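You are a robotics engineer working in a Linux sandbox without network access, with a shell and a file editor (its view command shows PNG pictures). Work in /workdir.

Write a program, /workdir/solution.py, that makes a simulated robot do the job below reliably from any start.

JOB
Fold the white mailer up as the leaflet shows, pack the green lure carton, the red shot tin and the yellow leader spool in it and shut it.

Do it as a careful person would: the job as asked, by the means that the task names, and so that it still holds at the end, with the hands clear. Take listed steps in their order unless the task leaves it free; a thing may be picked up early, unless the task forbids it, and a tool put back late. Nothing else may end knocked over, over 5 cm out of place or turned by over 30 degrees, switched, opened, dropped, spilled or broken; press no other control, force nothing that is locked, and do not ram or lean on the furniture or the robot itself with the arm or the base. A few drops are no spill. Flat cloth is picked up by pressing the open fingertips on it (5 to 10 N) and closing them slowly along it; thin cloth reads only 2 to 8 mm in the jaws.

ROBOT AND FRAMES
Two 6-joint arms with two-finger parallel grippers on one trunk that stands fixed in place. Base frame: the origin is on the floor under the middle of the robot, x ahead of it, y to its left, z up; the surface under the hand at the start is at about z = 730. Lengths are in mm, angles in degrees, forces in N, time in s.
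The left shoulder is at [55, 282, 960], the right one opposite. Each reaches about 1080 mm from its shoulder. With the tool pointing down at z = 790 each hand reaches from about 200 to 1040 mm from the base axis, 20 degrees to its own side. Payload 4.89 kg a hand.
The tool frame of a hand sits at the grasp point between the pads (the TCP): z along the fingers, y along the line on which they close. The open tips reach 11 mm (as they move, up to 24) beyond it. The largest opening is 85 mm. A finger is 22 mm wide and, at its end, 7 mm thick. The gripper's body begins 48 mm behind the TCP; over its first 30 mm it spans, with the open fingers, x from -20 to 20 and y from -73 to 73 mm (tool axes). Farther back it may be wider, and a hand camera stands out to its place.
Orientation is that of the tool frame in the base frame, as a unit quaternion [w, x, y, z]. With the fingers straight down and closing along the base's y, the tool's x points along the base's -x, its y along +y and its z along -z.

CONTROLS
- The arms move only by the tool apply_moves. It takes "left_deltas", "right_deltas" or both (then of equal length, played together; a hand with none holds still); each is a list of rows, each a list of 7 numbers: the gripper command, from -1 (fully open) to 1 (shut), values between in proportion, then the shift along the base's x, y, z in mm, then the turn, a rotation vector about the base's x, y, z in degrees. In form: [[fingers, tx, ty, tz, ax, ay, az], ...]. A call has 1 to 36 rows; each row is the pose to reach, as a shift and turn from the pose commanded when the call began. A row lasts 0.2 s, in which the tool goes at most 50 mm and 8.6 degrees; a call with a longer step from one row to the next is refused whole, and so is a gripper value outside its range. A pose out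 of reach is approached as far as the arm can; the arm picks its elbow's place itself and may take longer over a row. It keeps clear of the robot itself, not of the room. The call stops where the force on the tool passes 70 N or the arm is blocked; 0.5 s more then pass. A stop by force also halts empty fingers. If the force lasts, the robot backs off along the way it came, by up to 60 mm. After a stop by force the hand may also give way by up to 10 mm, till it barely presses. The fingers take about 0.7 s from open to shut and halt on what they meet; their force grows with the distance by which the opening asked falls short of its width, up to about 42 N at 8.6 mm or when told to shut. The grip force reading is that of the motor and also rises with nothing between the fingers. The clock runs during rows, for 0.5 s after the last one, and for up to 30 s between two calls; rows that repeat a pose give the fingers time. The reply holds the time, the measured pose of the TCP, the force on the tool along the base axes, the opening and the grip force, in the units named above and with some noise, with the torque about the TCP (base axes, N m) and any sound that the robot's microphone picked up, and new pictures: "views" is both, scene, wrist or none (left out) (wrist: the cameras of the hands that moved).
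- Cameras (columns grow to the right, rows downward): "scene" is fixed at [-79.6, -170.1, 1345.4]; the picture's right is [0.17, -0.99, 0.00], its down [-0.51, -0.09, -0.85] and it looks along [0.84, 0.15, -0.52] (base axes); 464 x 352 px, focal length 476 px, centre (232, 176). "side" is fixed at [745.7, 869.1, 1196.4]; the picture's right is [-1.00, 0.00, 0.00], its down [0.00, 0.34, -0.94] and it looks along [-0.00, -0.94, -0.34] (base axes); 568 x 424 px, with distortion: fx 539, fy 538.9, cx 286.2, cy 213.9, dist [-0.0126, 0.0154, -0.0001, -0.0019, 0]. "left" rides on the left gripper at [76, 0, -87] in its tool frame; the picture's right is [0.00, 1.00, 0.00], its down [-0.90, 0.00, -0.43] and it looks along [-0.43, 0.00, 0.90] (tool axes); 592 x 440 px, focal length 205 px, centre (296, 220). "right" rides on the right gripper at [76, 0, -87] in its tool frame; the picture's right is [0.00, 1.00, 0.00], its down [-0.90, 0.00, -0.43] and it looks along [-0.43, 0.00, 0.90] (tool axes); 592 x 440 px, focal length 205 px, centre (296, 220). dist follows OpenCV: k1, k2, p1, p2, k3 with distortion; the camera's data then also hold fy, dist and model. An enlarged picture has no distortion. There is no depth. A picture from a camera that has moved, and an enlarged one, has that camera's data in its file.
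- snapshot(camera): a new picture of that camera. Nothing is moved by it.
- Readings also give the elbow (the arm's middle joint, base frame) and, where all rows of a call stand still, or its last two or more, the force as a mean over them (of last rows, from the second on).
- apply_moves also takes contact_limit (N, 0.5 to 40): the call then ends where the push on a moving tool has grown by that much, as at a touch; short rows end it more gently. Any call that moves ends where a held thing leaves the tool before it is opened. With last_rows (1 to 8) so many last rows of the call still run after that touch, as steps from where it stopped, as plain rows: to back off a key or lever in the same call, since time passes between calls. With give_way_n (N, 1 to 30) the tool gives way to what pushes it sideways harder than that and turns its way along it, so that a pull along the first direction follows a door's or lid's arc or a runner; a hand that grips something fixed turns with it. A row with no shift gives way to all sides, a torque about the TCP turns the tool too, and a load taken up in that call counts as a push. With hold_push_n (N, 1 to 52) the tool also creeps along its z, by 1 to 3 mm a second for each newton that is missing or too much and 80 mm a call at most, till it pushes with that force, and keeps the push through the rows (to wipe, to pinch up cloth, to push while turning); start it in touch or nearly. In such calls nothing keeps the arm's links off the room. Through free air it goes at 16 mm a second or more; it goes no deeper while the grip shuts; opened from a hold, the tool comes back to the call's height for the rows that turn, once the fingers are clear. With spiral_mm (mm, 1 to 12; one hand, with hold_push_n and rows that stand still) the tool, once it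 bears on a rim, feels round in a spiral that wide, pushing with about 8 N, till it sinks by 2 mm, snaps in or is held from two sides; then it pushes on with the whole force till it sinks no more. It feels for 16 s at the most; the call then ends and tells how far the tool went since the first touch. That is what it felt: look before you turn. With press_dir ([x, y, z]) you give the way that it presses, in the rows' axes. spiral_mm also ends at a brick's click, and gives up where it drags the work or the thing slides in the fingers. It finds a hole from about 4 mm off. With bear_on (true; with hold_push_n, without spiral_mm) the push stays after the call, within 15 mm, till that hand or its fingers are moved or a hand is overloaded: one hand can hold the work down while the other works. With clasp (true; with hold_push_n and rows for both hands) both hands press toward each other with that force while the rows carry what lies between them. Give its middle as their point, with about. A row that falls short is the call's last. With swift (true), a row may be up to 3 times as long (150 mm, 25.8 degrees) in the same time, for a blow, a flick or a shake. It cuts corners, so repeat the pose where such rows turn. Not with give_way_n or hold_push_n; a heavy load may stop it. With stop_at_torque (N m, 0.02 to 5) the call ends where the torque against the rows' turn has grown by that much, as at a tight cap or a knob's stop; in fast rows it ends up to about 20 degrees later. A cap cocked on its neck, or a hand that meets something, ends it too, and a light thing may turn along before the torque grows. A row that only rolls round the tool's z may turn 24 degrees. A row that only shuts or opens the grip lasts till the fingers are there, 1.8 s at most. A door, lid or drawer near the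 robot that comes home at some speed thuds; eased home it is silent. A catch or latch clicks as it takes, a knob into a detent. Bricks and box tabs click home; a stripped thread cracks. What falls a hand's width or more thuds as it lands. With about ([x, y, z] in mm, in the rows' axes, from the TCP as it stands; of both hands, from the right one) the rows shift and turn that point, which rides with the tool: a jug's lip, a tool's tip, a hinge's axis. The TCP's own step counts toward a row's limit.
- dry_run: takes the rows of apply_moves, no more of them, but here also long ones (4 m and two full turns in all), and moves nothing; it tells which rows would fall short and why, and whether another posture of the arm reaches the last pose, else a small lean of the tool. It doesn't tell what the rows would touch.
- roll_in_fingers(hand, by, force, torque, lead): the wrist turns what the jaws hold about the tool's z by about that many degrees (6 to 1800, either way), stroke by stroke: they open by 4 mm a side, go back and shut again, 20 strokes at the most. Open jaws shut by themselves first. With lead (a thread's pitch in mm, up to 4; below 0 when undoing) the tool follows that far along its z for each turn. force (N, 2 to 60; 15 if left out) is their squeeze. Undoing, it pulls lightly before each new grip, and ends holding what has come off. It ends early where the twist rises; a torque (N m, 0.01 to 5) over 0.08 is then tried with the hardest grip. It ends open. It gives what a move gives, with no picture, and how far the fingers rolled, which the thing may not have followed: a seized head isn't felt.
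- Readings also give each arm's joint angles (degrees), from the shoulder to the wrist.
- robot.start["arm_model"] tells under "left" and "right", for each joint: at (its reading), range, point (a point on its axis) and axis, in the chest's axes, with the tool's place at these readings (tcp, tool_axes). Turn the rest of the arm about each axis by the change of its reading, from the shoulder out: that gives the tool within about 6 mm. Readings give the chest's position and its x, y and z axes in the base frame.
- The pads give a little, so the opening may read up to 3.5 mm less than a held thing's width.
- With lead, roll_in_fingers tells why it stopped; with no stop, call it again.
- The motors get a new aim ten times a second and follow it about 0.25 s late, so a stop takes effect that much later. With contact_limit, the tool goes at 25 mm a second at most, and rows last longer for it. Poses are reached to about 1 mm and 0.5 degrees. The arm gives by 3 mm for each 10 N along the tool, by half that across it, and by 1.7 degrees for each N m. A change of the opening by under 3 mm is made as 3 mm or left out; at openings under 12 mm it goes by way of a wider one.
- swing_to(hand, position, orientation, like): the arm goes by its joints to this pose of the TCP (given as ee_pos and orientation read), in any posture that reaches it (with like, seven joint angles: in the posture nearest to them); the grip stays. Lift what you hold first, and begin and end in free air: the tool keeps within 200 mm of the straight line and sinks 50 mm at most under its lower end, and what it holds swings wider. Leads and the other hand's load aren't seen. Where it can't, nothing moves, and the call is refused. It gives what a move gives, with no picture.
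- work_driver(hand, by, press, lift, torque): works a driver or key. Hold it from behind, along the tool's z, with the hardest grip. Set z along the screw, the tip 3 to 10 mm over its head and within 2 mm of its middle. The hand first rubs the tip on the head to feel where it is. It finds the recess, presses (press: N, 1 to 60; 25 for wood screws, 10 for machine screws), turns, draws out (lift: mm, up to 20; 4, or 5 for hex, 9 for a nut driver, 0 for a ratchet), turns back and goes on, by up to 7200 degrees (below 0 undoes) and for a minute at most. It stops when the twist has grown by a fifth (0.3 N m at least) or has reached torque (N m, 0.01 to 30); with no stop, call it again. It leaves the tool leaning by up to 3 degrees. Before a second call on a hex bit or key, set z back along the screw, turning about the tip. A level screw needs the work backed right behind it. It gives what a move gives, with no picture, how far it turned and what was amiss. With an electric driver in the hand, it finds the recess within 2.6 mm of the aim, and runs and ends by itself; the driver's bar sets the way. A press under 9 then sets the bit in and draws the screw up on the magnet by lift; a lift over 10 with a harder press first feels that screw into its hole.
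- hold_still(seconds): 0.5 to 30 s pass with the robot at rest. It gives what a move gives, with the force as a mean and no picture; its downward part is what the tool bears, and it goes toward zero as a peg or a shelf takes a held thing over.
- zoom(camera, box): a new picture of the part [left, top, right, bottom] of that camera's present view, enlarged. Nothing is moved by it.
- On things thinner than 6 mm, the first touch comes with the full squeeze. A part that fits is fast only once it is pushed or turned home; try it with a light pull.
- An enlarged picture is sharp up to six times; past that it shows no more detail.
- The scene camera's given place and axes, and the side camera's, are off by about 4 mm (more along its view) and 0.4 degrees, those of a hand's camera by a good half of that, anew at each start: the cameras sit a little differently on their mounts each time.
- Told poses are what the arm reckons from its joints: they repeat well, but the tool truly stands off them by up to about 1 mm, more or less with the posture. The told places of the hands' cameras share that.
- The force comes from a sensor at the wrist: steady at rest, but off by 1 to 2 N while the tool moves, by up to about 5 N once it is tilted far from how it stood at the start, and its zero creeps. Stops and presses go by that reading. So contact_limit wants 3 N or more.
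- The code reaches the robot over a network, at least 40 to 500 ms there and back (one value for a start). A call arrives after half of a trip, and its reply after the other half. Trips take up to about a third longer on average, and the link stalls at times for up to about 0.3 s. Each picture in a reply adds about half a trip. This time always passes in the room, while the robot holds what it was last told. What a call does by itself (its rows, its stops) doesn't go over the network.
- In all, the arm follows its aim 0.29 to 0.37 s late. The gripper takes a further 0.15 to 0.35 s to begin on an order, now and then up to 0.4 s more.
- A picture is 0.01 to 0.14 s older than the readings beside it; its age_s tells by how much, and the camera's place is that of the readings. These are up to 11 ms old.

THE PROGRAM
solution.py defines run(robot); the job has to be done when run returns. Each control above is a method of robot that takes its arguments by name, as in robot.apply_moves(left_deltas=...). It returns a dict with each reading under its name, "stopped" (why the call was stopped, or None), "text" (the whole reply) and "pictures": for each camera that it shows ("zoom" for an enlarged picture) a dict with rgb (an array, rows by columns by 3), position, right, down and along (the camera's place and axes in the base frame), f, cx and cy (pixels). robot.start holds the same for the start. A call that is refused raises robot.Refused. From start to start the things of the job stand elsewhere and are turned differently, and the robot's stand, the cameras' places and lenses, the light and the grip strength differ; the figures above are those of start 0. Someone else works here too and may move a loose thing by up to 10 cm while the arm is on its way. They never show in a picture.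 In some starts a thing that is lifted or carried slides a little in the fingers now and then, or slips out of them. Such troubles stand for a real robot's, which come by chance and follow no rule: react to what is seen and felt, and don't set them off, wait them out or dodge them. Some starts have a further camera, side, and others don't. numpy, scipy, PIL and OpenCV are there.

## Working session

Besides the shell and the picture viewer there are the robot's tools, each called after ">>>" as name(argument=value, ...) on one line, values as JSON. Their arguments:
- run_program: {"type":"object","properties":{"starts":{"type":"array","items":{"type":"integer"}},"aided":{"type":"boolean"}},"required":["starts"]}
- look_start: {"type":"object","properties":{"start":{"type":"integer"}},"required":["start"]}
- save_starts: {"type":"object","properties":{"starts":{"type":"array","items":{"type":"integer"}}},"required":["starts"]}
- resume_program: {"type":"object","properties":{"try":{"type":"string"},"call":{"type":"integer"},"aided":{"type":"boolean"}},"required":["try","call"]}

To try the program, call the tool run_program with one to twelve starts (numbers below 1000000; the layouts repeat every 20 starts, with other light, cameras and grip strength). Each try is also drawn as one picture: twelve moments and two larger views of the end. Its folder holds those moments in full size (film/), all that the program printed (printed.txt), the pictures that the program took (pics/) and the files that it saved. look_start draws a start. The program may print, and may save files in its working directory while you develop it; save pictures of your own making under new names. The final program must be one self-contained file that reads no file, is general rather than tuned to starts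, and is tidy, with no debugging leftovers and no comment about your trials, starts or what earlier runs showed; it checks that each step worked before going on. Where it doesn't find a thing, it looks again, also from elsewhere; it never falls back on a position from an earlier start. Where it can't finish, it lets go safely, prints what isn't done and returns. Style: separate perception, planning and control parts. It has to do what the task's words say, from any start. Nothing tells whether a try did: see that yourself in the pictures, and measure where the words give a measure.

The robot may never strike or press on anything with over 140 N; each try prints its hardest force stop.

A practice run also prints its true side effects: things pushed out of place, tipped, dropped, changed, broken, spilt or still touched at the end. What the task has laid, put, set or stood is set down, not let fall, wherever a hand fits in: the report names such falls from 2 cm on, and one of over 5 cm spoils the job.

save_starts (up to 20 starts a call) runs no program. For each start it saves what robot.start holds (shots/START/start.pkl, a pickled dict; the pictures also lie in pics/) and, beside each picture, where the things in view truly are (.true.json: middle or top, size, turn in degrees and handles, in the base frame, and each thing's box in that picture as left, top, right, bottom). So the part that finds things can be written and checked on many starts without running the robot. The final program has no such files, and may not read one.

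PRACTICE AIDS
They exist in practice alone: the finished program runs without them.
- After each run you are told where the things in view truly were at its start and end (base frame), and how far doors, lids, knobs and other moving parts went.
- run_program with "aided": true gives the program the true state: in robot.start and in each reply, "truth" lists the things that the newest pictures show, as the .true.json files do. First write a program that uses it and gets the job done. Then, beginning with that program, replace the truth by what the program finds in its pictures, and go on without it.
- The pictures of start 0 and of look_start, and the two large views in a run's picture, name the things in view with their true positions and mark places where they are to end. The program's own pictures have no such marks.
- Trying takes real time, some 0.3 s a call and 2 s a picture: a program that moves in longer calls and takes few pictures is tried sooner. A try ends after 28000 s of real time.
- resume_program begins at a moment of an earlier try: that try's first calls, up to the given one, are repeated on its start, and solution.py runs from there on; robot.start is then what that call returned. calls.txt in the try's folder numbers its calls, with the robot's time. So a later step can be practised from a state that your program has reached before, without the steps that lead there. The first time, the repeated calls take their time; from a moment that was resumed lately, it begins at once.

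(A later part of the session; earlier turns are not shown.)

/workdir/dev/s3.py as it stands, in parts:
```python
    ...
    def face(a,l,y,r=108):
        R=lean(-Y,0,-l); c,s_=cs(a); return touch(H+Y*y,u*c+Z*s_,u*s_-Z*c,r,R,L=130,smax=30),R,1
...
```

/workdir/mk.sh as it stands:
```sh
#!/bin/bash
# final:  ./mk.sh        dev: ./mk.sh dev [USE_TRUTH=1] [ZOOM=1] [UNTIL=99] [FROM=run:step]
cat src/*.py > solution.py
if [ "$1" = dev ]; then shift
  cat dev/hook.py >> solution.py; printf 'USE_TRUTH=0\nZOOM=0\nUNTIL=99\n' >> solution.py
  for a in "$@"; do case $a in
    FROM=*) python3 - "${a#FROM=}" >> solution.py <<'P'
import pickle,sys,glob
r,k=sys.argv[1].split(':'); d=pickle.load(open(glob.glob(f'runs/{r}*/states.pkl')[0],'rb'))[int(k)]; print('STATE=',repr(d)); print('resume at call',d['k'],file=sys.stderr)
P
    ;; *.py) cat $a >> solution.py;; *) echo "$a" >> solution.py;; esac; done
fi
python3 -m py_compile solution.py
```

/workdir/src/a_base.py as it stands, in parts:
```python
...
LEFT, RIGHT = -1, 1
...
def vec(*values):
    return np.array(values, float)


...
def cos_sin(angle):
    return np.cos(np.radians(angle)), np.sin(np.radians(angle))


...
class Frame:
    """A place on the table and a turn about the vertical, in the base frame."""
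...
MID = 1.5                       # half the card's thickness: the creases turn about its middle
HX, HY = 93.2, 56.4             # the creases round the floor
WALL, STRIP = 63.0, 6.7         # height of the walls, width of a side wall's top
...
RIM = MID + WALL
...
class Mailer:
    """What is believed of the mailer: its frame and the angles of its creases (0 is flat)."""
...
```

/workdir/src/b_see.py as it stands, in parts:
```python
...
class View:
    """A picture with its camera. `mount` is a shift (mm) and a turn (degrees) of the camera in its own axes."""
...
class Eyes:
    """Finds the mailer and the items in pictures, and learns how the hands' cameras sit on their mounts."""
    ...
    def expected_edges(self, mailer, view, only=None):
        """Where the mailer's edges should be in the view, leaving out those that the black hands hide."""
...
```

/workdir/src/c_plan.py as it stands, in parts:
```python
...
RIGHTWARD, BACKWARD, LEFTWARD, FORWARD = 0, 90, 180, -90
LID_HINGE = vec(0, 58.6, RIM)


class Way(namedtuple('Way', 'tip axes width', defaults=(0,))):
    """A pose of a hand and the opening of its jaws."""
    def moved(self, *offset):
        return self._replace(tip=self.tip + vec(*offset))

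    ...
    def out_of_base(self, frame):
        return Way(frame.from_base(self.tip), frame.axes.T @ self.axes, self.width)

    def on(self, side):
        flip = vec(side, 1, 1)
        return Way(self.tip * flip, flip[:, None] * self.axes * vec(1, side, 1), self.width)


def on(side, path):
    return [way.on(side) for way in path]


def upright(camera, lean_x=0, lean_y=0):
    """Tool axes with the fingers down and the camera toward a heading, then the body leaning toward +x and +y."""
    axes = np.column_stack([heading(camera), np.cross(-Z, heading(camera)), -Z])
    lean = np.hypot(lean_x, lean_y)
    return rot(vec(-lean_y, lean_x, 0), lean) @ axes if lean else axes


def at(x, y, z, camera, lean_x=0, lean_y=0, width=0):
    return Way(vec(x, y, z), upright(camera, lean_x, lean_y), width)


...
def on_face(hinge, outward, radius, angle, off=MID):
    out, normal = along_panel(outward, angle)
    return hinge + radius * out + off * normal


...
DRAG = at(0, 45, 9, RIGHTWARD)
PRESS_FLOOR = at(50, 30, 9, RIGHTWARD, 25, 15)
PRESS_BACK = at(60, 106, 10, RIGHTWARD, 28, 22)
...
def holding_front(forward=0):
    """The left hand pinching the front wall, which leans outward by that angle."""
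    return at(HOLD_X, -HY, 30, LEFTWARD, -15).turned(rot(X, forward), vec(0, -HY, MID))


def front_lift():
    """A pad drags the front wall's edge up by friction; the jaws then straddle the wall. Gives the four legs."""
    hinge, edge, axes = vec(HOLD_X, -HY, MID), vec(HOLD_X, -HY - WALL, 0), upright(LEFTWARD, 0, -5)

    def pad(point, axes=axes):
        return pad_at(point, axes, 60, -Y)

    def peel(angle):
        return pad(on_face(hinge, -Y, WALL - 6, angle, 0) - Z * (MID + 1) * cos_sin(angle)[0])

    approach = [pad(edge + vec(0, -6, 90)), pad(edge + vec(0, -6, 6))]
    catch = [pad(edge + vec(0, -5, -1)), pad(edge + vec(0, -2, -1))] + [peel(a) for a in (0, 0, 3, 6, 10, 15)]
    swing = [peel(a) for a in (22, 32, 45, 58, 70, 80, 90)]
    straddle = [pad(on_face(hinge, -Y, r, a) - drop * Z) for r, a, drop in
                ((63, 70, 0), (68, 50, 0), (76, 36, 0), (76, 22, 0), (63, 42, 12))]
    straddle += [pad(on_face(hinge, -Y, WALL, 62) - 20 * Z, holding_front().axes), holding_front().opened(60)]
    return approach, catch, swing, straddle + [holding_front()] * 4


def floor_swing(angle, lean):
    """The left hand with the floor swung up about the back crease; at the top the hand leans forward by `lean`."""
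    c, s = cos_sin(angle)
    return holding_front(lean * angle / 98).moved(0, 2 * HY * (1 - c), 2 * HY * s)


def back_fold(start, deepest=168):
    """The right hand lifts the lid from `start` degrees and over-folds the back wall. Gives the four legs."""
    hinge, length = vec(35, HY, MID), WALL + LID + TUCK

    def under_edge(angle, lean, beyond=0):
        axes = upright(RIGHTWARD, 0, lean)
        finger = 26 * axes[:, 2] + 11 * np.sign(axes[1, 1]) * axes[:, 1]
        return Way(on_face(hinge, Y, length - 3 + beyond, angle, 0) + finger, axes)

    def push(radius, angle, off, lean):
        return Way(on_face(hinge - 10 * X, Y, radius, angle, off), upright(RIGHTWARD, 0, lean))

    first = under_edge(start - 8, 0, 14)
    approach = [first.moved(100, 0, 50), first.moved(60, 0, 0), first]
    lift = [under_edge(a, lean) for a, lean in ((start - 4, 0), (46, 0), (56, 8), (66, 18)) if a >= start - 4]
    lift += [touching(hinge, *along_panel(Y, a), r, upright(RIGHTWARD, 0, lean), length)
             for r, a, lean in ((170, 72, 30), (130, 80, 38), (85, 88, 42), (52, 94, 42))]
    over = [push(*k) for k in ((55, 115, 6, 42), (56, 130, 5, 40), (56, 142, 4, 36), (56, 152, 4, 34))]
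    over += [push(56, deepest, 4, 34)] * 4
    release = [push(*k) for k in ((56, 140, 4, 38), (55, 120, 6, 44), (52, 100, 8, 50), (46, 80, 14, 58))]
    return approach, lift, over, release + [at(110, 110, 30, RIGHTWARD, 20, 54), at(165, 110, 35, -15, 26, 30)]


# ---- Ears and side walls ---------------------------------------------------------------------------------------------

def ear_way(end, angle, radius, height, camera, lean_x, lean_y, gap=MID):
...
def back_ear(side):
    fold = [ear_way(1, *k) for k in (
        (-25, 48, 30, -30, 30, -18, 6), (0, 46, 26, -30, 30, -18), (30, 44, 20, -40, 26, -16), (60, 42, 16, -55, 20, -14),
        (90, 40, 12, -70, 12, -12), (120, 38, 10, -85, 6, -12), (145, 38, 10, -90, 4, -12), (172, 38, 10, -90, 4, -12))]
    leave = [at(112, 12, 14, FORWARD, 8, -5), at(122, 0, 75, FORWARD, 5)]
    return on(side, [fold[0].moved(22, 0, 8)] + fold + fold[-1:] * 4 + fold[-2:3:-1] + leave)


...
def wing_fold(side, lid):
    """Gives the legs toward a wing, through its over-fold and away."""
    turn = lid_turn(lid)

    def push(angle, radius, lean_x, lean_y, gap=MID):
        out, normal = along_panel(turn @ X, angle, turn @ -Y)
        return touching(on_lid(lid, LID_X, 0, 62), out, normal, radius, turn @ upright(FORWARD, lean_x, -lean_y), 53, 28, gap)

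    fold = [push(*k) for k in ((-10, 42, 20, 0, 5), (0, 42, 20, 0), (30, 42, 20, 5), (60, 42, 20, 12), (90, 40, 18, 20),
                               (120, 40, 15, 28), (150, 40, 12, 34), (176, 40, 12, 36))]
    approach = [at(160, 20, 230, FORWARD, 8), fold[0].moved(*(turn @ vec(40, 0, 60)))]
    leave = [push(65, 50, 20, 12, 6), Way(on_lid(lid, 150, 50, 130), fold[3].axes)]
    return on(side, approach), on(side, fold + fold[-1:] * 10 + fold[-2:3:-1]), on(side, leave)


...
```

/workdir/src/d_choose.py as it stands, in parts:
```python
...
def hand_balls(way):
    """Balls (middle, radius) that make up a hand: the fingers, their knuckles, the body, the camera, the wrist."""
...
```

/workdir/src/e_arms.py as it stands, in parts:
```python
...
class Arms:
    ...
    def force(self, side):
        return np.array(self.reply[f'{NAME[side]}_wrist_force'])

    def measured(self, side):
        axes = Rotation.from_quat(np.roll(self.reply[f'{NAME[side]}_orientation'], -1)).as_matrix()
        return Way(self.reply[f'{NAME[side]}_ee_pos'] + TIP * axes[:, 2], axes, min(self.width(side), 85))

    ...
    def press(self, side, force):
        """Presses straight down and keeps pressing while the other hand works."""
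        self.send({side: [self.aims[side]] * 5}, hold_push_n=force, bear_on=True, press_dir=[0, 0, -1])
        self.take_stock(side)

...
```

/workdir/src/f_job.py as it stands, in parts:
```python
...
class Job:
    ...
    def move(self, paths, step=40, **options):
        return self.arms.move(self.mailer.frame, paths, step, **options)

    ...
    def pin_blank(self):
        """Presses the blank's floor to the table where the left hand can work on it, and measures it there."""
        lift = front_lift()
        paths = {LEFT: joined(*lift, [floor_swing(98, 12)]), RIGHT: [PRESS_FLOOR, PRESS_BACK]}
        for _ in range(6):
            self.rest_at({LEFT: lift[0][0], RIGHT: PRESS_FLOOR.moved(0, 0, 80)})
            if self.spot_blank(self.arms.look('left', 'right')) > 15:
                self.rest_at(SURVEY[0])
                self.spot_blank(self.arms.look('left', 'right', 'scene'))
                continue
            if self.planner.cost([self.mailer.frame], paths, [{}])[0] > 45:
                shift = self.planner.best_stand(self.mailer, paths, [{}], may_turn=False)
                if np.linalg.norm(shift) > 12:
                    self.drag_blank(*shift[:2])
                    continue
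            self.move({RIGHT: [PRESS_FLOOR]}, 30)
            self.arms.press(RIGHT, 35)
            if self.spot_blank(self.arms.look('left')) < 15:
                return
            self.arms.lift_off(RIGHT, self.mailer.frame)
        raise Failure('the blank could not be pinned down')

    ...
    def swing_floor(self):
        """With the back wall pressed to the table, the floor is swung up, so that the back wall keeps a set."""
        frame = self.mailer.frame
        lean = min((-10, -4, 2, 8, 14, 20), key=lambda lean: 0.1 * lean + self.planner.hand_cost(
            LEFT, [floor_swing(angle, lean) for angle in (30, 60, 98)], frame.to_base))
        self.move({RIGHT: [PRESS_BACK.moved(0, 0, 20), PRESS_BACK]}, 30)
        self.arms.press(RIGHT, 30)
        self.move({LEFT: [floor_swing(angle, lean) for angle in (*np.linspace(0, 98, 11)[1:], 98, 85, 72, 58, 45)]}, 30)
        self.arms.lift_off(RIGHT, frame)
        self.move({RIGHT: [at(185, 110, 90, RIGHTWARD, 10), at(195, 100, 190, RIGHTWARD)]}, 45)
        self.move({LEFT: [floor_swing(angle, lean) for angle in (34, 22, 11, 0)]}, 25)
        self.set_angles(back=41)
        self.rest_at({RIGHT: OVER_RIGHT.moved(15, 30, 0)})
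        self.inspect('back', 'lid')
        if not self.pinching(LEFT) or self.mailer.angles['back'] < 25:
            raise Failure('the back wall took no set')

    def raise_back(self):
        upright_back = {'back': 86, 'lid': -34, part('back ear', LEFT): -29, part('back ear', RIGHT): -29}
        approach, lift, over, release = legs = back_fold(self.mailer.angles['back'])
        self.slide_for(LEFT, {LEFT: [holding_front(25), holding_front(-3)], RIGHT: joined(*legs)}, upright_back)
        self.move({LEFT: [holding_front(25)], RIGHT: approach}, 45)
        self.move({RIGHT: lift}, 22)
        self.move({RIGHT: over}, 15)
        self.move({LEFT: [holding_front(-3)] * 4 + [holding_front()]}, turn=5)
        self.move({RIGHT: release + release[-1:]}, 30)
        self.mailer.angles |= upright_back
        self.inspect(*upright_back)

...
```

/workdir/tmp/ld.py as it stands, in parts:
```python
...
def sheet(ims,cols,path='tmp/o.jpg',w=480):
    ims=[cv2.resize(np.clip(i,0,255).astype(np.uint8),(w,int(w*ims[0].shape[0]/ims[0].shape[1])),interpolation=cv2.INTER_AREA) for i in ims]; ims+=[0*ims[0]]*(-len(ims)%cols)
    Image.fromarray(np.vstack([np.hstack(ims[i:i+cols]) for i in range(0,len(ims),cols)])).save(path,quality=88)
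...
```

View /workdir/runs/043_start4/film.png

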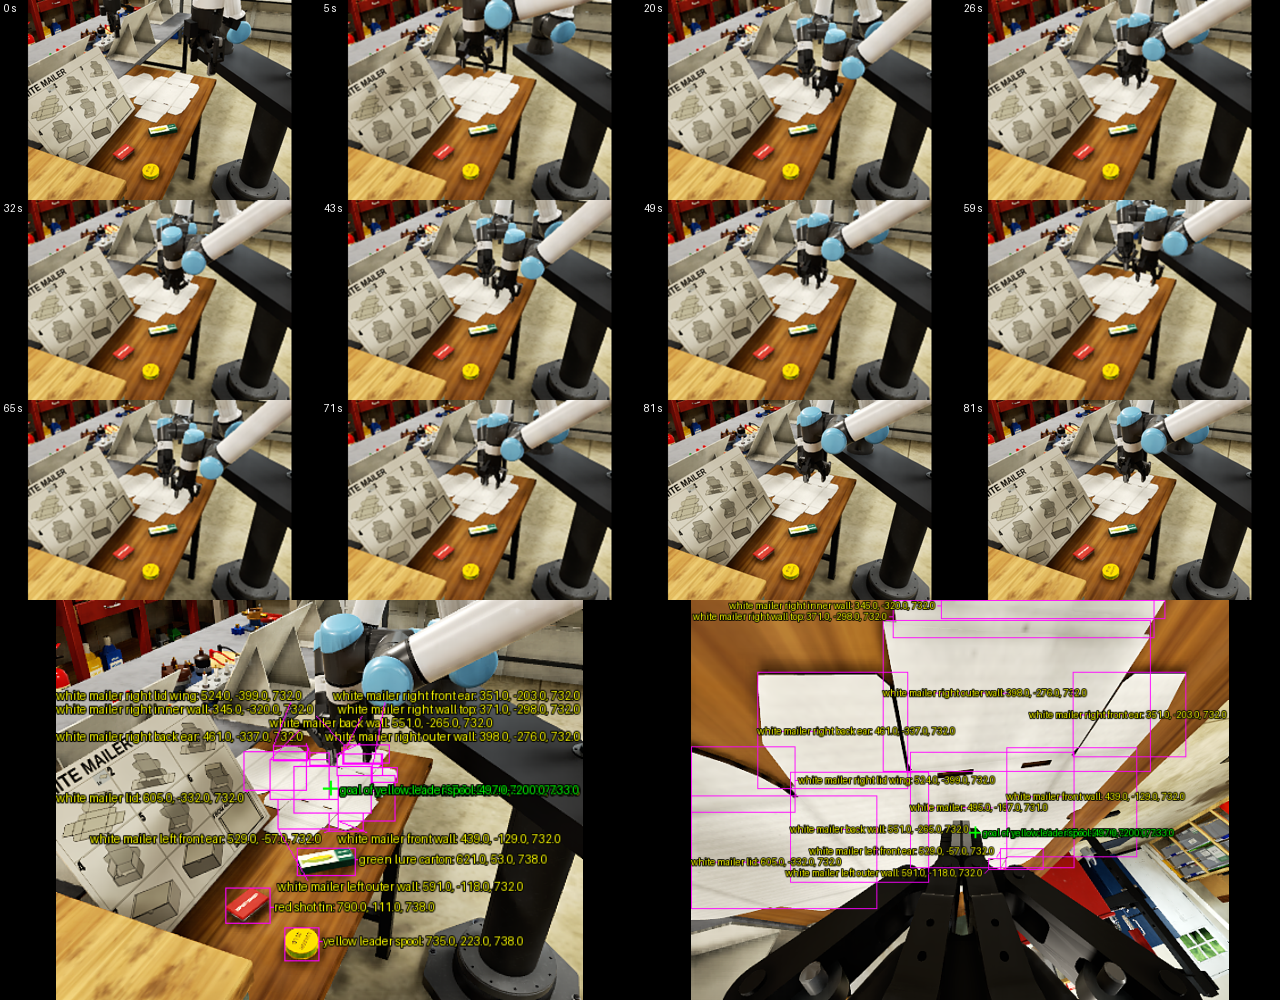

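```bash
cd /workdir && tail -n +14 runs/043_start6/moves.txt; grep -n "def back_fold" -A32 dev/s*.py | cut -c1-260 | tail -45; cat runs/037_start6/printed.txt | head -40 | cut -c1-250; ls runs | head -50 | tr '\n' ' '
```

```text
28 t61.1 l*[ -21.2 -106.8   31.4] e[-0.7  0.3  1.4] F[-0.1 -1.   3.8] w2.8 | r [186.5  79.7 170.7] e[ 0.6 -0.5  0.7] F[-0.   0.1 -0.1] w85.2
29 t63.8 l*[-30.8 -68.5  28.8] e[-0.8 -0.1  1.5] F[ 1.6 -0.2  3.8] w2.8 | r*[ 35.5 279.4  88.1] e[ 0.5 -0.2  0.3] F[-0.3  0.5  0.3] w0.0
30 t68.7 l [-30.8 -69.2  28.8] e[-0.8 -0.7  1.5] F[ 0.8 -2.7  5.6] w3.2 | r*[35.5 59.1 54.6] e[0.5 0.3 0.8] F[-0.4  3.   2.2] w0.0
31 t72.0 l [-31.2 -71.   28.9] e[-1.2 -2.5  1.6] F[-3.7 -9.4  5.9] w3.2 | r*[25.   9.6 31.8] e[-0.   7.1 14.7] F[10.6 16.3 38.6] w0.0
32 t75.2 l*[-31.5 -58.1  31.7] e[-1.5 -1.7  1.7] F[-3.8 -8.6  3.9] w3.2 | r [24.6  7.3 26.7] e[-0.4  4.8  9.7] F[ 6.3 13.3 24.5] w0.0
33 t78.9 l [-30.  -56.1  31.7] e[0.  0.3 1.7] F[ 1.5 -0.7  4.1] w2.8 | r*[165.5 110.4  36.2] e[0.5 0.4 1.2] F[-0.6 -0.9  0.1] w0.0
37 t83.8 l [-28.6 -56.6  31.7] e[-0.2  0.3  1.7] F[ 1.3 -0.9  3.4] w2.8 | r*[120.3 108.9  30.9] e[0.4 0.  0.9] F[ 0.1 -0.8  0.4] w0.0
39 t97.7 l [-28.  -56.8  31.7] e[0.4 0.  1.7] F[2.  0.  3.4] w2.8 | r*[150.1 -30.2 110.5] e[ 0.1 -0.2  0.5] F[-0.6  0.  -0.1] w0.0
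43 t103.2 l*[-30.4 -38.2  91.4] e[-0.4 -0.  -0. ] F[ 0.9 -0.7 -0.6] w2.8 | r*[206.4 -30.6  27.1] e[ 0.2 -0.1  0.9] F[ 0.3 -0.2 -0.6] w0.0
44 t105.8 l*[-30.5 -55.6  31.6] e[-0.5  0.8  1.6] F[ 0.9 -0.3  6.3] w3.2 | r*[171.5 -47.2  55.3] e[ 1.  -0.1 -0. ] F[ 1.8 -0.7 -0.2] w0.0
45 t109.7 l*[-30.7 -56.5  31.7] e[-0.7 -0.1  1.7] F[ 1.2 -0.1  6.2] w2.8 | r*[50.3 -0.2 82.2] e[-0.1 -0.2  1.4] F[ 0.6 -1.3  2.4] w0.0
46 t116.7 l [-29.8 -57.1  31.5] e[ 0.2 -0.7  1.5] F[ 2.4 -1.6  5.6] w2.8 | r*[83.1  0.2 32.7] e[-3.7  0.2  5.5] F[-5.   0.  12.3] w33.2
47 t120.2 l [-28.1 -56.4  31.4] e[ 1.9 -0.   1.4] F[ 7.8 -1.7  6. ] w3.2 | r*[86.5  0.1 33. ] e[-3.5  0.1  5. ] F[-9.  -0.5  7.8] w20.8
48 t123.4 l [-28.4 -56.6  31.3] e[ 1.6 -0.2  1.3] F[ 5.4 -0.   1.3] w3.2 | r*[90.8 -0.1 28.8] e[ 0.8 -0.1 12.8] F[10.3  0.1 33.5] w10.5
49 t128.6 l [-30.5 -56.5  31.7] e[-0.5 -0.1  1.7] F[ 0.7 -1.4  3.5] w2.8 | r*[90.2  0.  84.9] e[ 0.2  0.  -0.1] F[ 0.5  0.6 -0.1] w0.0
dev/s1.py:70:def back_fold(s):
dev/s1.py-71-    H=A(30,HY,MID); u=Y
dev/s1.py-72-    R=tool(X); a0=ang(s,'back wall')-6
dev/s1.py-73-    s.go(left=(A(-148,-5,100),lean(-X,-25,0),1),right=(on_face(H,u,200,a0,0)+Y*50+Z*60+X*100,R,1),step=45)
dev/s1.py-74-    s.go(left=(A(-148,-5,10),),right=(on_face(H,u,200,a0,0)+Y*45,),step=45); s.bear('left',40,5)
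dev/s1.py-75-    s.go(right=[(on_face(H,u,r,a,o),lean(X,0,l)) for r,a,o,l in ((195,65,22,0),(180,80,22,8),(160,92,15,18),(130,96,10,28),(90,98,7,30),(52,100,7,30))],step=25)
dev/s1.py-76-    s.rep('100','right'); s.shot('100',(0,0,100),200,('side',))
dev/s1.py-77-    s.go(right=[(on_face(H,u,r,a,o),lean(X,0,l)) for r,a,o,l in ((51,115,6,24),(51,130,5,18),(51,142,4,14),(51,153,3,12),(51,163,3,10),(51,168,3,10))],step=15)
dev/s1.py-78-    s.rep('168','right'); s.shot('168',(0,-30,40),200)
dev/s1.py-79-    s.go(right=[(on_face(H,u,r,a,o),lean(X,0,l)) for r,a,o,l in ((51,150,4,14),(51,125,6,22),(52,100,8,30),(55,78,22,30))]+[(A(30,130,150),),(A(60,130,260),R)],step=35)
--
dev/s2.py:40:def back_fold(s):
dev/s2.py-41-    H=A(35,HY,MID); u=Y
dev/s2.py-42-    def edge(a,l,out=0):
dev/s2.py-43-        R=lean(X,0,l); return on_face(H,u,226+out,a,0)+R[:,2]*26+R@A(0,np.sign(R[:,1]@Y)*11,0),R,1
dev/s2.py-44-    def face(r,a,l):
dev/s2.py-45-        R=lean(X,0,l); c,s_=cs(a); return touch(H,A(0,c,s_),A(0,s_,-c),r,R,L=229),R,1
dev/s2.py-46-    p=edge(33,0,14)[0]
dev/s2.py-47-    s.go(right=[(p+Z*50+X*100,tool(X),1),(p+X*60,),(p,)],left=held(s,fwd=25),step=45)
dev/s2.py-48-    s.go(right=[edge(37,0),edge(46,0),edge(56,8),edge(66,18),face(170,72,30),face(130,80,38),face(85,88,42),face(52,94,42)],step=22)
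dev/s2.py-49-    s.rep('94'); s.shot('94',(0,0,100),200,('scene',))
dev/s2.py-50-    s.go(right=[(on_face(H,u,r,a,o),lean(X,0,l)) for r,a,o,l in ((51,115,6,42),(51,130,5,42),(51,142,4,42),(51,150,4,42))],step=15)
dev/s2.py-51-    s.rep('150'); s.shot('150',(0,0,70),200,('scene',))
dev/s2.py-52-    s.go(left=held(s,fwd=-3),right=[(on_face(H,u,51,156,4),lean(X,0,44))],step=15,ang=5)
dev/s2.py-53-    s.rep('156'); s.shot('156',(0,0,70),200)
dev/s2.py-54-    s.go(left=held(s),right=[(on_face(H,u,r,a,o),lean(X,0,l)) for r,a,o,l in ((51,140,4,46),(51,120,6,50),(52,100,8,54),(46,80,12,56))]+[(A(100,100,30),lean(X,20,54)),(A(165,100,30),lean(X,30,35)),(A(165,100,30),lean(X,27,-15))],step=35)
dev/s2.py-55-def ear(s,h,sg,e,top=155,tag=None):
dev/s2.py-56-    def wp(a,lx,ly,r=34,z=20,gap=1.5):
dev/s2.py-57-        c,s_=cs(a); R=lean(sg*X,sg*lx,ly); H=A(sg*90,e*(HY+(.14*z if e>0 else 0)),z)
dev/s2.py-58-        return touch(H,A(sg*c,-e*s_,0),A(sg*s_,e*c,0),r,R,L=51,smax=24 if a<40 else 38,gap=gap),R,1
dev/s2.py-59-    if e>0:
dev/s2.py-60-        way=[wp(-24,27,-15,48,25,6),wp(0,27,-15,46,24),wp(30,25,-15,42,22),wp(60,20,-14,38),wp(90,14,-12),wp(120,8,-12,z=18),wp(140,5,-12,z=17),wp(top,5,-12,z=17)]
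dev/s2.py-61-        s.go(**{h:[(way[0][0]+sg*X*35+Z*5,*way[0][1:])]},step=45)
dev/s2.py-62-        back=[wp(130,8,-12),wp(100,12,-12),wp(72,16,-12)]
dev/s2.py-63-    else:
dev/s2.py-64-        way=[wp(-15,5,0,38,28,6)]+[wp(a,5,0,z=28) for a in (0,30,60,90,120,140,top)]
dev/s2.py-65-        s.go(**{h:[(way[0][0]+Z*65,*way[0][1:])]},step=45)
dev/s2.py-66-        back=[wp(a,5,0,z=28) for a in (130,100,72)]
dev/s2.py-67-    s.go(**{h:way},step=22); s.rep('ear',h)
dev/s2.py-68-    if tag: s.shot(tag,(sg*50,0,40),150,('scene',))
dev/s2.py-69-    s.go(**{h:back+[(back[-1][0]+A(sg*25,0,70),)]},step=30)
grip t=217.6 | l tip[-415.7  108.     7.2] err[0.1 0.1 0.2] F[-0.3 -0.6  0.1] w35.2
set t=222.7 | l tip[ 0.  -0.1 10.2] err[ 0.  -0.1  0.2] F[-0.9 -0.4  0.1] w35.2
open t=224.8 | l tip[ 0.1 -0.1 10.2] err[ 0.1 -0.1  0.2] F[-0.6 -0.6  0.5] w42.0
grip t=232.4 | l tip[-361.9    1.     3.5] err[ 0.4  0.6 -0.5] F[-0.7 -0.7  0.5] w44.0
   LEFT TOOL row 5 stopped in row 5 (left hand): the held thing left the tool; the commanded pose is now the measured one
set t=238.5 | l tip[ 0.1 -0.1 24.3] err[ 0.1 -0.1  0.3] F[-0.3 -0.6  0.6] w36.0
open t=240.6 | l tip[ 0.  -0.1 24.4] err[ 0.  -0.1  0.4] F[-0.4 -0.7  0.7] w50.0
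grip t=248.6 | l tip[-272.4  -27.8    3.3] err[-0.3  0.3  0.7] F[ 0.1 -1.1  0.1] w52.0
set t=252.7 | l tip[ 0.5  0.1 38.7] err[0.5 0.1 0.1] F[-0.7 -0.6  0.1] w52.0
open t=254.8 | l tip[ 0.5  0.1 38.7] err[0.5 0.1 0.1] F[-0.6 -0.7  0.2] w58.5
pinch t=263.9 | l tip[-170.3  -39.8  200.3] err[-0.3  0.2  0.3] F[ 0.3 -0.8  0.6] w0.0 | r tip[ 45.4 143.8 182. ] err[ 0.4 -0.4 -0.3] F[-0.4 -0.2  0.3] w2.8
    pinch M[-1.   0.8  2. ] yaw-0 tilt0 BW=89 LFE=90 LIW=89 LOW=90 LWT=90 Lid=-35 RBE=90 RLW=1 RWT=87
up t=268.4 | l tip[-170.2  -39.9  200.4] err[-0.2  0.1  0.4] F[ 0.1 -1.2  0.7] w0.0 | r tip[ 45.3  45.8 210. ] err[ 0.3 -0.3  2.4] F[0.  0.  7.2] w2.8
    up M[-1.  -4.2  1. ] yaw-0 tilt0 BW=91 LFE=90 LIW=89 LOW=90 LWT=90 RBE=90 RIW=93 RLW=1 ROW=90 RWT=87 TF=4
w0 t=272.1 | l tip[-123.7   65.5  127. ] err[ 0.3 -0.1 -0.3] F[ 0.1 -1.2  0.7] w0.0 | r tip[ 45.3  45.7 210. ] err[ 0.3 -0.3  2.4] F[-0.5 -0.1  6.7] w2.8
    w0 M[-1.  -4.2  1. ] yaw-0 tilt0 BW=91 LFE=90 LIW=89 LOW=90 LWT=90 RBE=90 RIW=93 RLW=1 ROW=90 RWT=87 TF=4
w176 t=276.1 | l tip[-42.7  39.6 125.2] err[ 0.2 -0.5  0.1] F[-3.1 -6.1  3.2] w0.0 | r tip[ 46.   46.8 209.5] err[1.  0.7 1.9] F[1.1 2.6 3.4] w3.2
    w176 M[-1.4  3.   1. ] yaw-1 tilt0 BW=91 FW=90 LFE=90 LIW=89 LLW=172 LOW=90 LWT=90 Lid=3 RLW=1 RWT=87 TF=2
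wback t=280.7 | l tip[-149.4   -2.3  190.2] err[0.6 0.2 0.6] F[ 0.2 -0.5  1.7] w0.0 | r tip[ 45.8  45.9 209.5] err[ 0.8 -0.2  1.9] F[ 0.8 -0.2  4.5] w2.8
    wback M[-1.4  3.   1. ] yaw-0 tilt0 BW=91 FW=90 LFE=90 LIW=89 LLW=96 LOW=90 LWT=90 Lid=4 RBE=90 RIW=93 RLW=1 RWT=87 TF=1
002_start5 003_start6 004_start6 005_start6 006_start6 007_start6 008_start6 009_start6 010_start6 011_start6 012_start6 013_start6 014_start6 015_start6 016_start6 017_start6 018_start6 019_start6 020_start6 021_start6 022_start6 023_start6 024_start6 025_start6 026_start6 027_start6 028_start6 029_start6 030_start6 031_start6 032_start6 033_start6 034_start6 035_start6 036_start6 037_start6 038_start6 039_start6 040_start6 041_start6 042_start0 042_start12 042_start13 042_start16 042_start4 042_start5 042_start7 042_start9 043_start0 043_start12 
```

```bash
cd /workdir && grep -n "168" dev/*.py | cut -c1-330; for r in 028 029 030; do echo == $r; grep -n "BW" runs/${r}_start6/printed.txt | head -8 | cut -c1-200; head -12 runs/${r}_start6/printed.txt | grep tip | cut -c1-200; done
```

```text
dev/model.py:13:        P['wing'+n]=('lid',(g*82,0),(g,0),m([(82,122),(135,168),(135,204),(82,222)]))
dev/s1.py:77:    s.go(right=[(on_face(H,u,r,a,o),lean(X,0,l)) for r,a,o,l in ((51,115,6,24),(51,130,5,18),(51,142,4,14),(51,153,3,12),(51,163,3,10),(51,168,3,10))],step=15)
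dev/s1.py:78:    s.rep('168','right'); s.shot('168',(0,-30,40),200)
dev/s4.py:8:FRONT_EAR=[ear_wp(-1,*k) for k in ((-12,40,28,-90,5,0,6),(0,40,26,-90,5,0),(30,40,22,-90,5,0),(60,40,20,-90,5,0),(90,38,18,-90,5,0),(120,36,16,-90,5,4),(145,36,16,-90,5,10),(168,36,16,-90,5,12))]
dev/starts.py:1:STARTS={0: {'o': [573.68, -135.06], 'th': -2.6030507008600883, 'cams': {'scene': {'position': [-79.6, -170.1, 1345.4], 'right': [0.1707, -0.9853, 0.0], 'down': [-0.5143, -0.0891, -0.8529], 'along': [0.8404, 0.1456, -0.522], 'f': 476.3, 'cx': 232.0, 'cy': 176.0, 'shape': (352, 464, 3)}, 'side': {'position': [745.7
== 028
2:    152 M[-1.3 -2.2  1. ] yaw-1 tilt0 BW=143 FW=65 Lid=-23 RBE=-14 RLW=1 TF=1
4:    160 M[-1.3 -2.2  1. ] yaw-1 tilt0 BW=147 FW=65 Lid=-30 RBE=-23 RLW=1 TF=1
6:    168 M[-1.3 -2.2  1. ] yaw-1 tilt0 BW=152 FW=65 Lid=-36 RBE=-37 RLW=1 TF=1
8:    176 M[-2.2 -1.7  1. ] yaw-1 tilt0 BW=162 FW=65 LBE=-73 Lid=-50 RBE=-73 RLW=1
9:    rel M[-1.9  0.5  2. ] yaw-0 tilt0 BW=92 FW=65 LBE=-43 Lid=-34 RBE=-43 RLW=1
11:    dwell M[-1.1 -0.   1. ] yaw-0 tilt0 BW=163 FW=65 LBE=-79 Lid=-51 RBE=-79 RLW=1
12:    rel M[-1.9  0.5  2. ] yaw-0 tilt0 BW=94 FW=65 LBE=-45 Lid=-34 RBE=-45 RLW=1
13:    later M[-1.9  0.5  2. ] yaw-0 tilt0 BW=94 FW=65 LBE=-45 Lid=-34 RBE=-45 RLW=1
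152 t=51.2 | r tip[24.9 12.2 35. ] err[-0.1  3.4  3.7] F[2.9 9.4 8.5] w0.0
160 t=53.6 | r tip[25.1 10.2 31.7] err[0.1 5.1 7.3] F[ 5.9 11.9 20. ] w0.0
168 t=56.2 | r tip[25.   7.8 28.2] err[-0.   5.3 11.1] F[ 8.8 12.9 29.4] w0.0
176 t=58.6 | r tip[24.7  4.3 20.8] err[-0.3  3.5 11.4] F[ 8.2  6.9 31.2] w0.0
dwell t=69.8 | r tip[24.6  4.9 22.7] err[-0.4  4.1 13.3] F[ 8.8  8.5 36.8] w0.0
== 029
1:    knuckle M[-1.6 -0.8  1. ] yaw-1 tilt0 BW=156 FW=90 LBE=-56 Lid=-71 RBE=-56 RLW=1
2:    rel M[-1.1 -0.   1. ] yaw-0 tilt0 BW=86 FW=90 LBE=-29 RBE=-29 RLW=1
3:    ear0 M[-1.1 -0.   1. ] yaw-0 tilt0 BW=86 FW=90 LBE=-29 Lid=-35 RBE=-29 RLW=1
5:    bear M[-1.9  0.5  2. ] yaw-0 tilt0 BW=80 FW=90 Lid=-35 RBE=168 RLW=1
7:    fear M[-1.1 -0.   2. ] yaw-0 tilt0 BW=80 FW=90 LBE=-29 Lid=-35 RBE=91 RFE=167 RLW=1
8:    ears M[-1.1 -0.   2. ] yaw-0 tilt0 BW=80 FW=90 LBE=-29 RBE=91 RFE=90
10:    50 M[-1.9  0.5  1. ] yaw1 tilt0 BW=83 FW=90 LBE=-22 RBE=91 RFE=90 RIW=4 ROW=44 RWT=5
14:    open M[-1.9  0.5  2. ] yaw-0 tilt0 BW=83 FW=90 Lid=-34 RBE=90 RFE=90 RIW=20 RLW=1 ROW=88 RWT=84
bear t=72.7 | r tip[54.3 38.9  9.7] err[ 0.3 -0.1 -0.3] F[ 0.5 -0.8  0.1] w0.0
fear t=79.7 | r tip[ 58.3 -36.4  16.1] err[ 0.3 -0.4  0.1] F[ 0.2  1.1 -0.4] w0.0
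50 t=89.3 | l tip[-30.  -55.6  31.6] err[-0.   0.8  1.6] F[ 1.2 -0.   5.6] w3.2 | r tip[171.  -44.1  56. ] err[ 0.5  0.2 -0.1] F[ 1.4 -0.7 -0.6] w0.0
up t=92.9 | l tip[-29.8 -55.9  31.6] err[0.2 0.5 1.6] F[ 1.9 -1.3  6. ] w2.8 | r tip[ 85.3 -22.1 115. ] err[-0.  -0.1  0.5] F[ 1.2  0.  -0.2] w0.0
over t=95.4 | l tip[-30.  -55.9  31.5] err[0.  0.5 1.5] F[ 1.3 -2.5  6.5] w2.8 | r tip[50.5 -0.1 81.6] err[ 0.1 -0.1  0.7] F[ 0.9 -0.2  1.8] w0.0
== 030
12:    11 M[-1.1 -0.   1. ] yaw-0 tilt0 BW=86 FW=90 Lid=-34 RBE=90 RFE=90 RIW=103 RLW=1 ROW=90 RWT=76
14:    14 M[-1.1 -0.   1. ] yaw-0 tilt0 BW=86 FW=90 Lid=-34 RBE=90 RFE=90 RIW=102 RLW=1 ROW=90 RWT=77
16:    18 M[-1.9  0.5  2. ] yaw-0 tilt0 BW=84 FW=90 Lid=-34 RBE=90 RFE=90 RIW=101 RLW=1 ROW=90 RWT=78
18:    26 M[-1.9  0.5  1. ] yaw-0 tilt0 BW=83 FW=90 Lid=-34 RBE=90 RFE=90 RIW=101 RLW=1 ROW=90 RWT=79
20:    40 M[-1.1 -0.   2. ] yaw-0 tilt0 BW=83 FW=90 RBE=90 RFE=90 RIW=100 RLW=1 ROW=90 RWT=79
21:    free M[-1.9  0.5  2. ] yaw-0 tilt0 BW=83 FW=90 LBE=-22 RFE=90 RIW=100 RLW=1 ROW=90 RWT=79
11 t=110.8 | r tip[89.9 -0.5 23.9] err[-0.1 -0.5  2.9] F[-0.3  0.4 -0.5] w11.2
```

```bash
cd /workdir && cat > tmp/lk.py <<'E'
exec(open('tmp/ld.py').read())
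def load(p):
    d=pickle.load(open(p,'rb')); d['V']=[View(c,x) for c,x in d['views']]
    d['T']=Mailer(Frame(*d['true'][0]),d['true'][1]); d['O']=Mailer(Frame(*d['old'][0]),d['old'][1]); return d
def draw(E,m,v,col=(255,0,255),im=None):
    im=np.clip(v.rgb,0,255).astype(np.uint8).copy() if im is None else im
    e=E.expected_edges(m,v)
    for p in e.pixels: cv2.circle(im,tuple(np.round(p*16).astype(int)),12,col,-1,cv2.LINE_AA,4)
    return im
if __name__=='__main__':
    ims=[]; E=Eyes()
    for p in sys.argv[1:]:
        d=load(p); E.mounts=d['mounts']
        ims+=[draw(E,d['T'],v) for v in d['V']]
    sheet(ims,3,w=592)
E
python3 tmp/lk.py runs/043_start6/look0*.pkl
```

```text
(no output)
```

View /workdir/tmp/o.jpg

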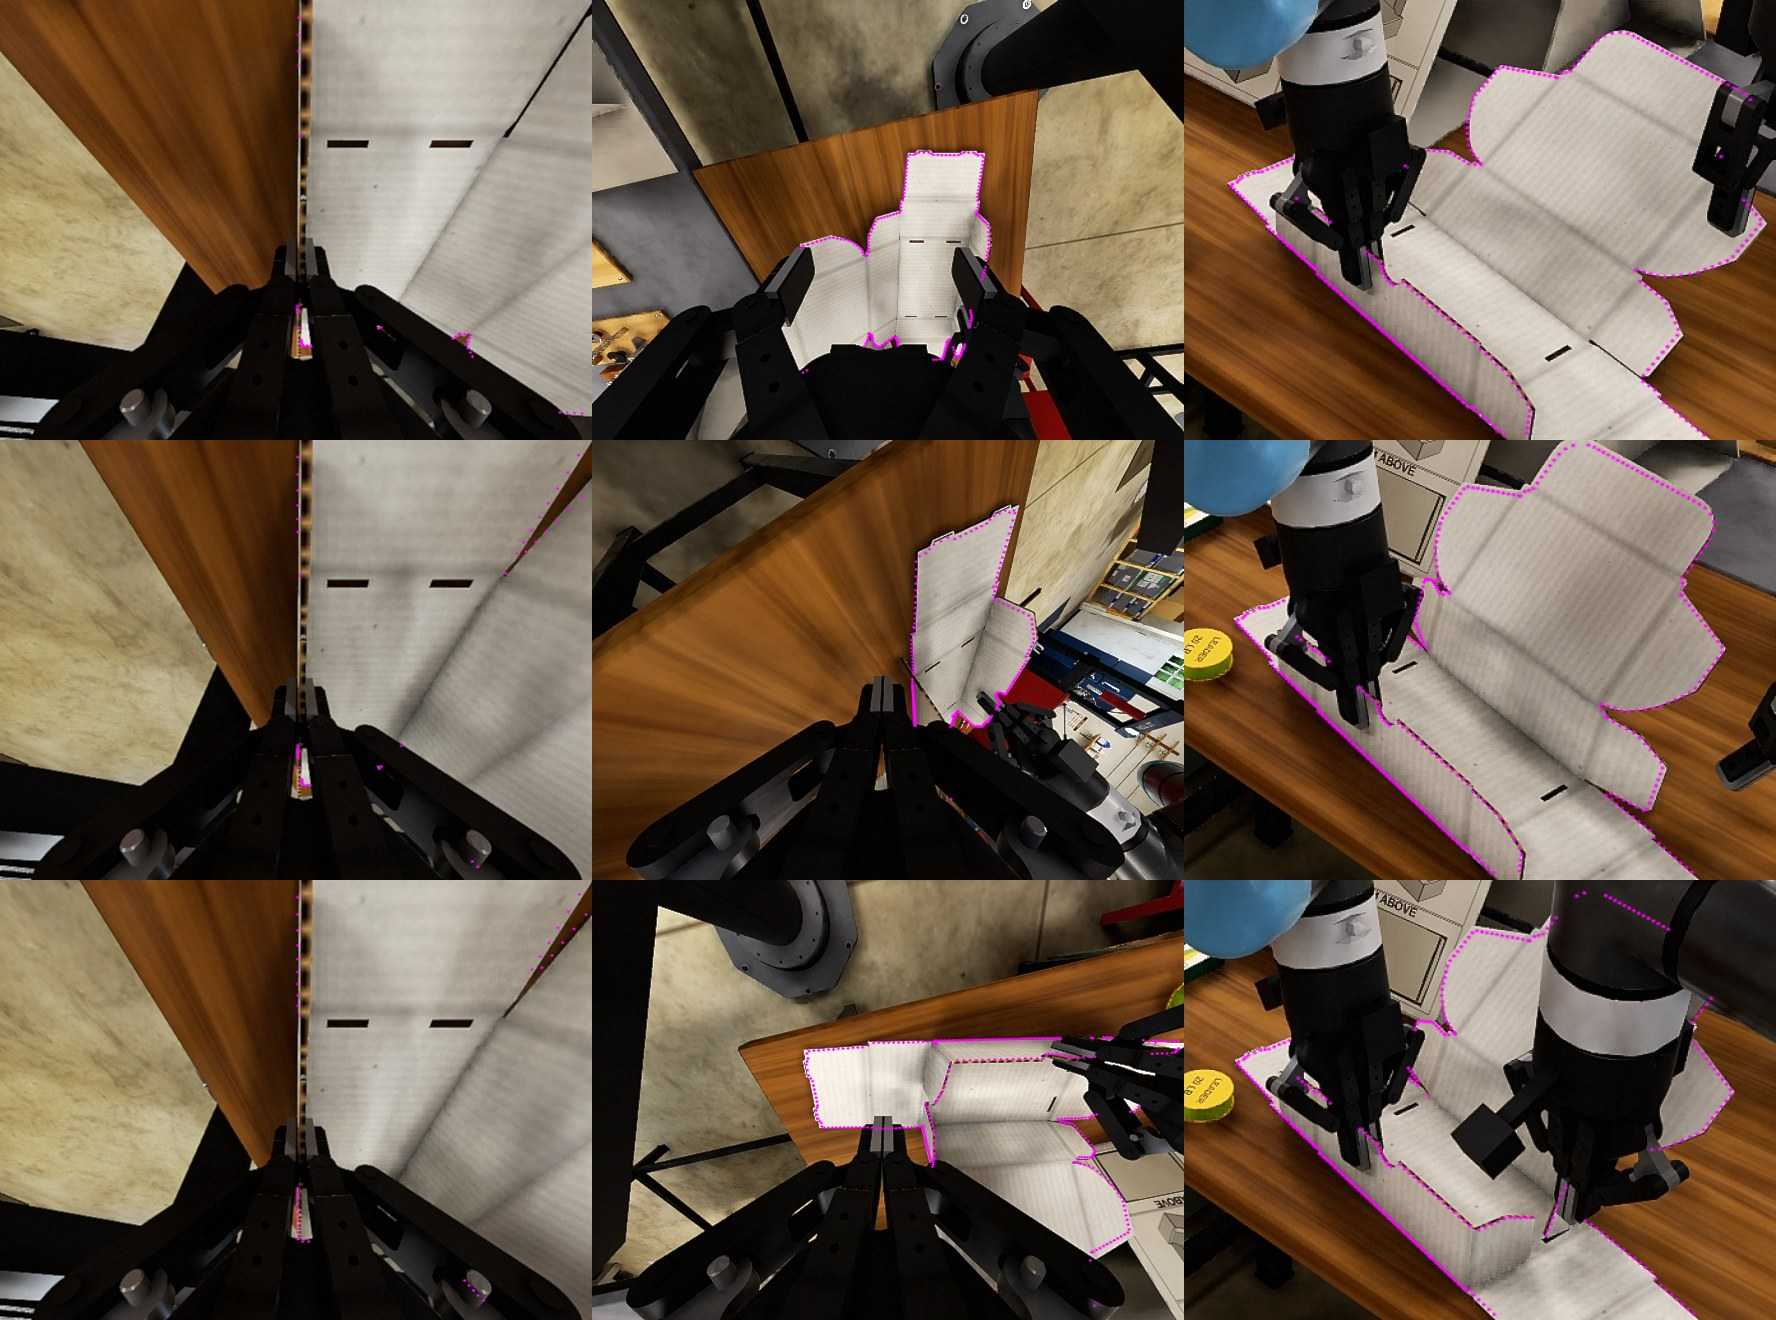

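```bash
cd /workdir
python3 - <<'E'
s=open('src/c_plan.py').read()
s=s.replace("PRESS_FLOOR = at(50, 30, 9, RIGHTWARD, 25, 15)","PRESS_FLOOR = at(0, 40, 9, RIGHTWARD, 26, 24)")
s=s.replace("""        return pad(on_face(hinge, -Y, WALL - 6, angle, 0) - Z * (MID + 1) * cos_sin(angle)[0])
""","""        preload = np.interp(angle, (20, 90), (11, 7))
        return pad(on_face(hinge, -Y, WALL - preload, angle, 0) - Z * (MID + 2.5) * cos_sin(angle)[0])
""")
s=s.replace("pad(edge + vec(0, -5, -1)), pad(edge + vec(0, -2, -1))] + [peel(a) for a in (0, 0, 3, 6, 10, 15)]","pad(edge + vec(0, -5, -2.5)), pad(edge + vec(0, -2, -2.5))] + [peel(a) for a in (0, 0, 0, 3, 6, 10, 15, 22)]")
s=s.replace("for a in (22, 32, 45, 58, 70, 80, 90)]","for a in (32, 45, 58, 70, 80, 90)]")
s=s.replace("""def back_fold(start, deepest=168):
""","""def on_back(radius, angle, off, lean):
    \"\"\"The right hand's fingertips on the back wall's outer face.\"\"\"
    return Way(on_face(vec(25, HY, MID), Y, radius, angle, off), upright(RIGHTWARD, 0, lean))


def back_fold(start):
""")
s=s.replace("""    def push(radius, angle, off, lean):
        return Way(on_face(hinge - 10 * X, Y, radius, angle, off), upright(RIGHTWARD, 0, lean))

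""","")
s=s.replace("""    over = [push(*k) for k in ((55, 115, 6, 42), (56, 130, 5, 40), (56, 142, 4, 36), (56, 152, 4, 34))]
    over += [push(56, deepest, 4, 34)] * 4
    release = [push(*k)""","""    over = [on_back(*k) for k in ((55, 115, 6, 42), (56, 130, 5, 40), (56, 142, 4, 36), (56, 152, 4, 34), (56, 164, 4, 34))]
    release = [on_back(*k)""")
s=s.replace("""def on(side, path):
    return [way.on(side) for way in path]
""","""def on(side, path):
    return [way.on(side) for way in path]


def over_and_back(fold, back_to):
    \"\"\"A fold, held while the crease takes its set, and the same way back as far as one of its poses.\"\"\"
    return fold + fold[-1:] * SET_ROWS + fold[back_to:-1][::-1]
""")
s=s.replace("LID_HINGE = vec(0, 58.6, RIM)\n","LID_HINGE = vec(0, 58.6, RIM)\nSET_ROWS = 11                   # rows for which a crease is held over-folded\n")
s=s.replace("fold + fold[-1:] * 4 + fold[-2:3:-1] + leave","over_and_back(fold, 4) + leave").replace("fold + fold[-1:] * 10 + fold[-2:3:-1]","over_and_back(fold, 4)")
s=s.replace("(-25, 48, 30, -30, 30, -18, 6), (0, 46, 26, -30, 30, -18),","(-42, 46, 32, -30, 32, -16, 6), (-20, 46, 30, -30, 30, -18), (0, 46, 26, -30, 30, -18),\n       ")
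s=s.replace("return on(side, [fold[0].moved(22, 0, 8)] + over_and_back(fold, 4) + leave)","return on(side, [fold[0].moved(25, 0, 8)] + over_and_back(fold, 5) + leave)")
open('src/c_plan.py','w').write(s)
s=open('src/f_job.py').read()
s=s.replace("self.arms.press(RIGHT, 35)","self.arms.press(RIGHT, 45)")
s=s.replace("(*np.linspace(0, 98, 11)[1:], 98, 85, 72, 58, 45)]}, 30)","(*np.linspace(0, 98, 11)[1:], *[98] * 6, 85, 72, 58, 45)]}, 30)")
s=s.replace("""        self.move({LEFT: [holding_front(-3)] * 4 + [holding_front()]}, turn=5)
""","""        self.move({LEFT: [holding_front(-3)] * 4}, turn=5)
        self.deepen_back_fold(164)
        self.move({LEFT: [holding_front(-3)] * 4 + [holding_front()]}, turn=5)
""")
s=s.replace("""    # ---- Ears and side walls
""","""    def deepen_back_fold(self, asked):
        \"\"\"Pushes on until the fingertips, which give way to the crease, have truly gone far enough round.\"\"\"
        for _ in range(6):
            _, y, z = self.arms.measured(RIGHT).out_of_base(self.mailer.frame).tip
            missing = 157 - np.degrees(np.arctan2(z - MID, y - HY))
            if missing < 1 or np.linalg.norm(self.arms.force(RIGHT)) > 50:
                return
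            asked += min(missing + 1, 5)
            self.move({RIGHT: [on_back(56, asked, 4, 34)] * 4})

    # ---- Ears and side walls
""")
open('src/f_job.py','w').write(s)
E
cat > tmp/hh.py <<'E'
exec(open('tmp/ld.py').read())
def gap(a,b):
    A=np.array(hand_balls(a));B=np.array(hand_balls(b)); return (np.linalg.norm(A[:,None,:3]-B[None,:,:3],axis=-1)-A[:,None,3]-B[None,:,3]).min()
for leg in front_lift(): print([round(gap(w,PRESS_FLOOR)) for w in leg])
print([round(gap(floor_swing(a,l),PRESS_BACK)) for a in (60,98) for l in (-10,2,20)])
E
python3 tmp/hh.py; python3 tmp/t5.py | cut -c1-200 | grep -v "table?" | grep -A1 "A: " 
```

```text
[91, 70]
[70, 68, 58, 58, 58, 58, 57, 57, 56, 55]
[54, 52, 49, 46, 43, 39]
[51, 62, 71, 74, 57, 58, 58, 62, 62, 62, 62]
[137, 140, 144, 116, 117, 119]
11 tab20 [-526. -136.] [297. 331.] leaf[-99. 144.] A: cleaf1
     back[ 6 -8  0] right[ 6 -8  0] left[ 42 -36  10] close[ 27 -45  17] 0.2s
--
15 tab-7 [-588. -154.] [248. 338.] leaf[-155.  162.] A: cleaf-4
     back[ -6 -66   0] right[ -6 -66   0] left[ -6 -66   0] close[ -6 -66   0] 0.1s
16 tab23 [-538. -135.] [303. 337.] leaf[-108.  174.] A: citem1
     back[-16  -2   0] right[-52  34  16] left[41 52 16] close[-41 -32  16] 0.2s
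--
18 tab29 [-575.  -73.] [316. 360.] leaf[-82. 223.] A: lnear-49 edge-21
     back[ 74 122  -6] right[ 74 122   0] left[ 82 158  48] lnear15 close[169 117  23] rrear-12 0.2s
```

```bash
cd /workdir && sed -i 's/PRESS_FLOOR = at(0, 40, 9/PRESS_FLOOR = at(-8, 40, 9/' src/c_plan.py && ./mk.sh dev USE_TRUTH=1 ZOOM=1
```

```text
(no output)
```

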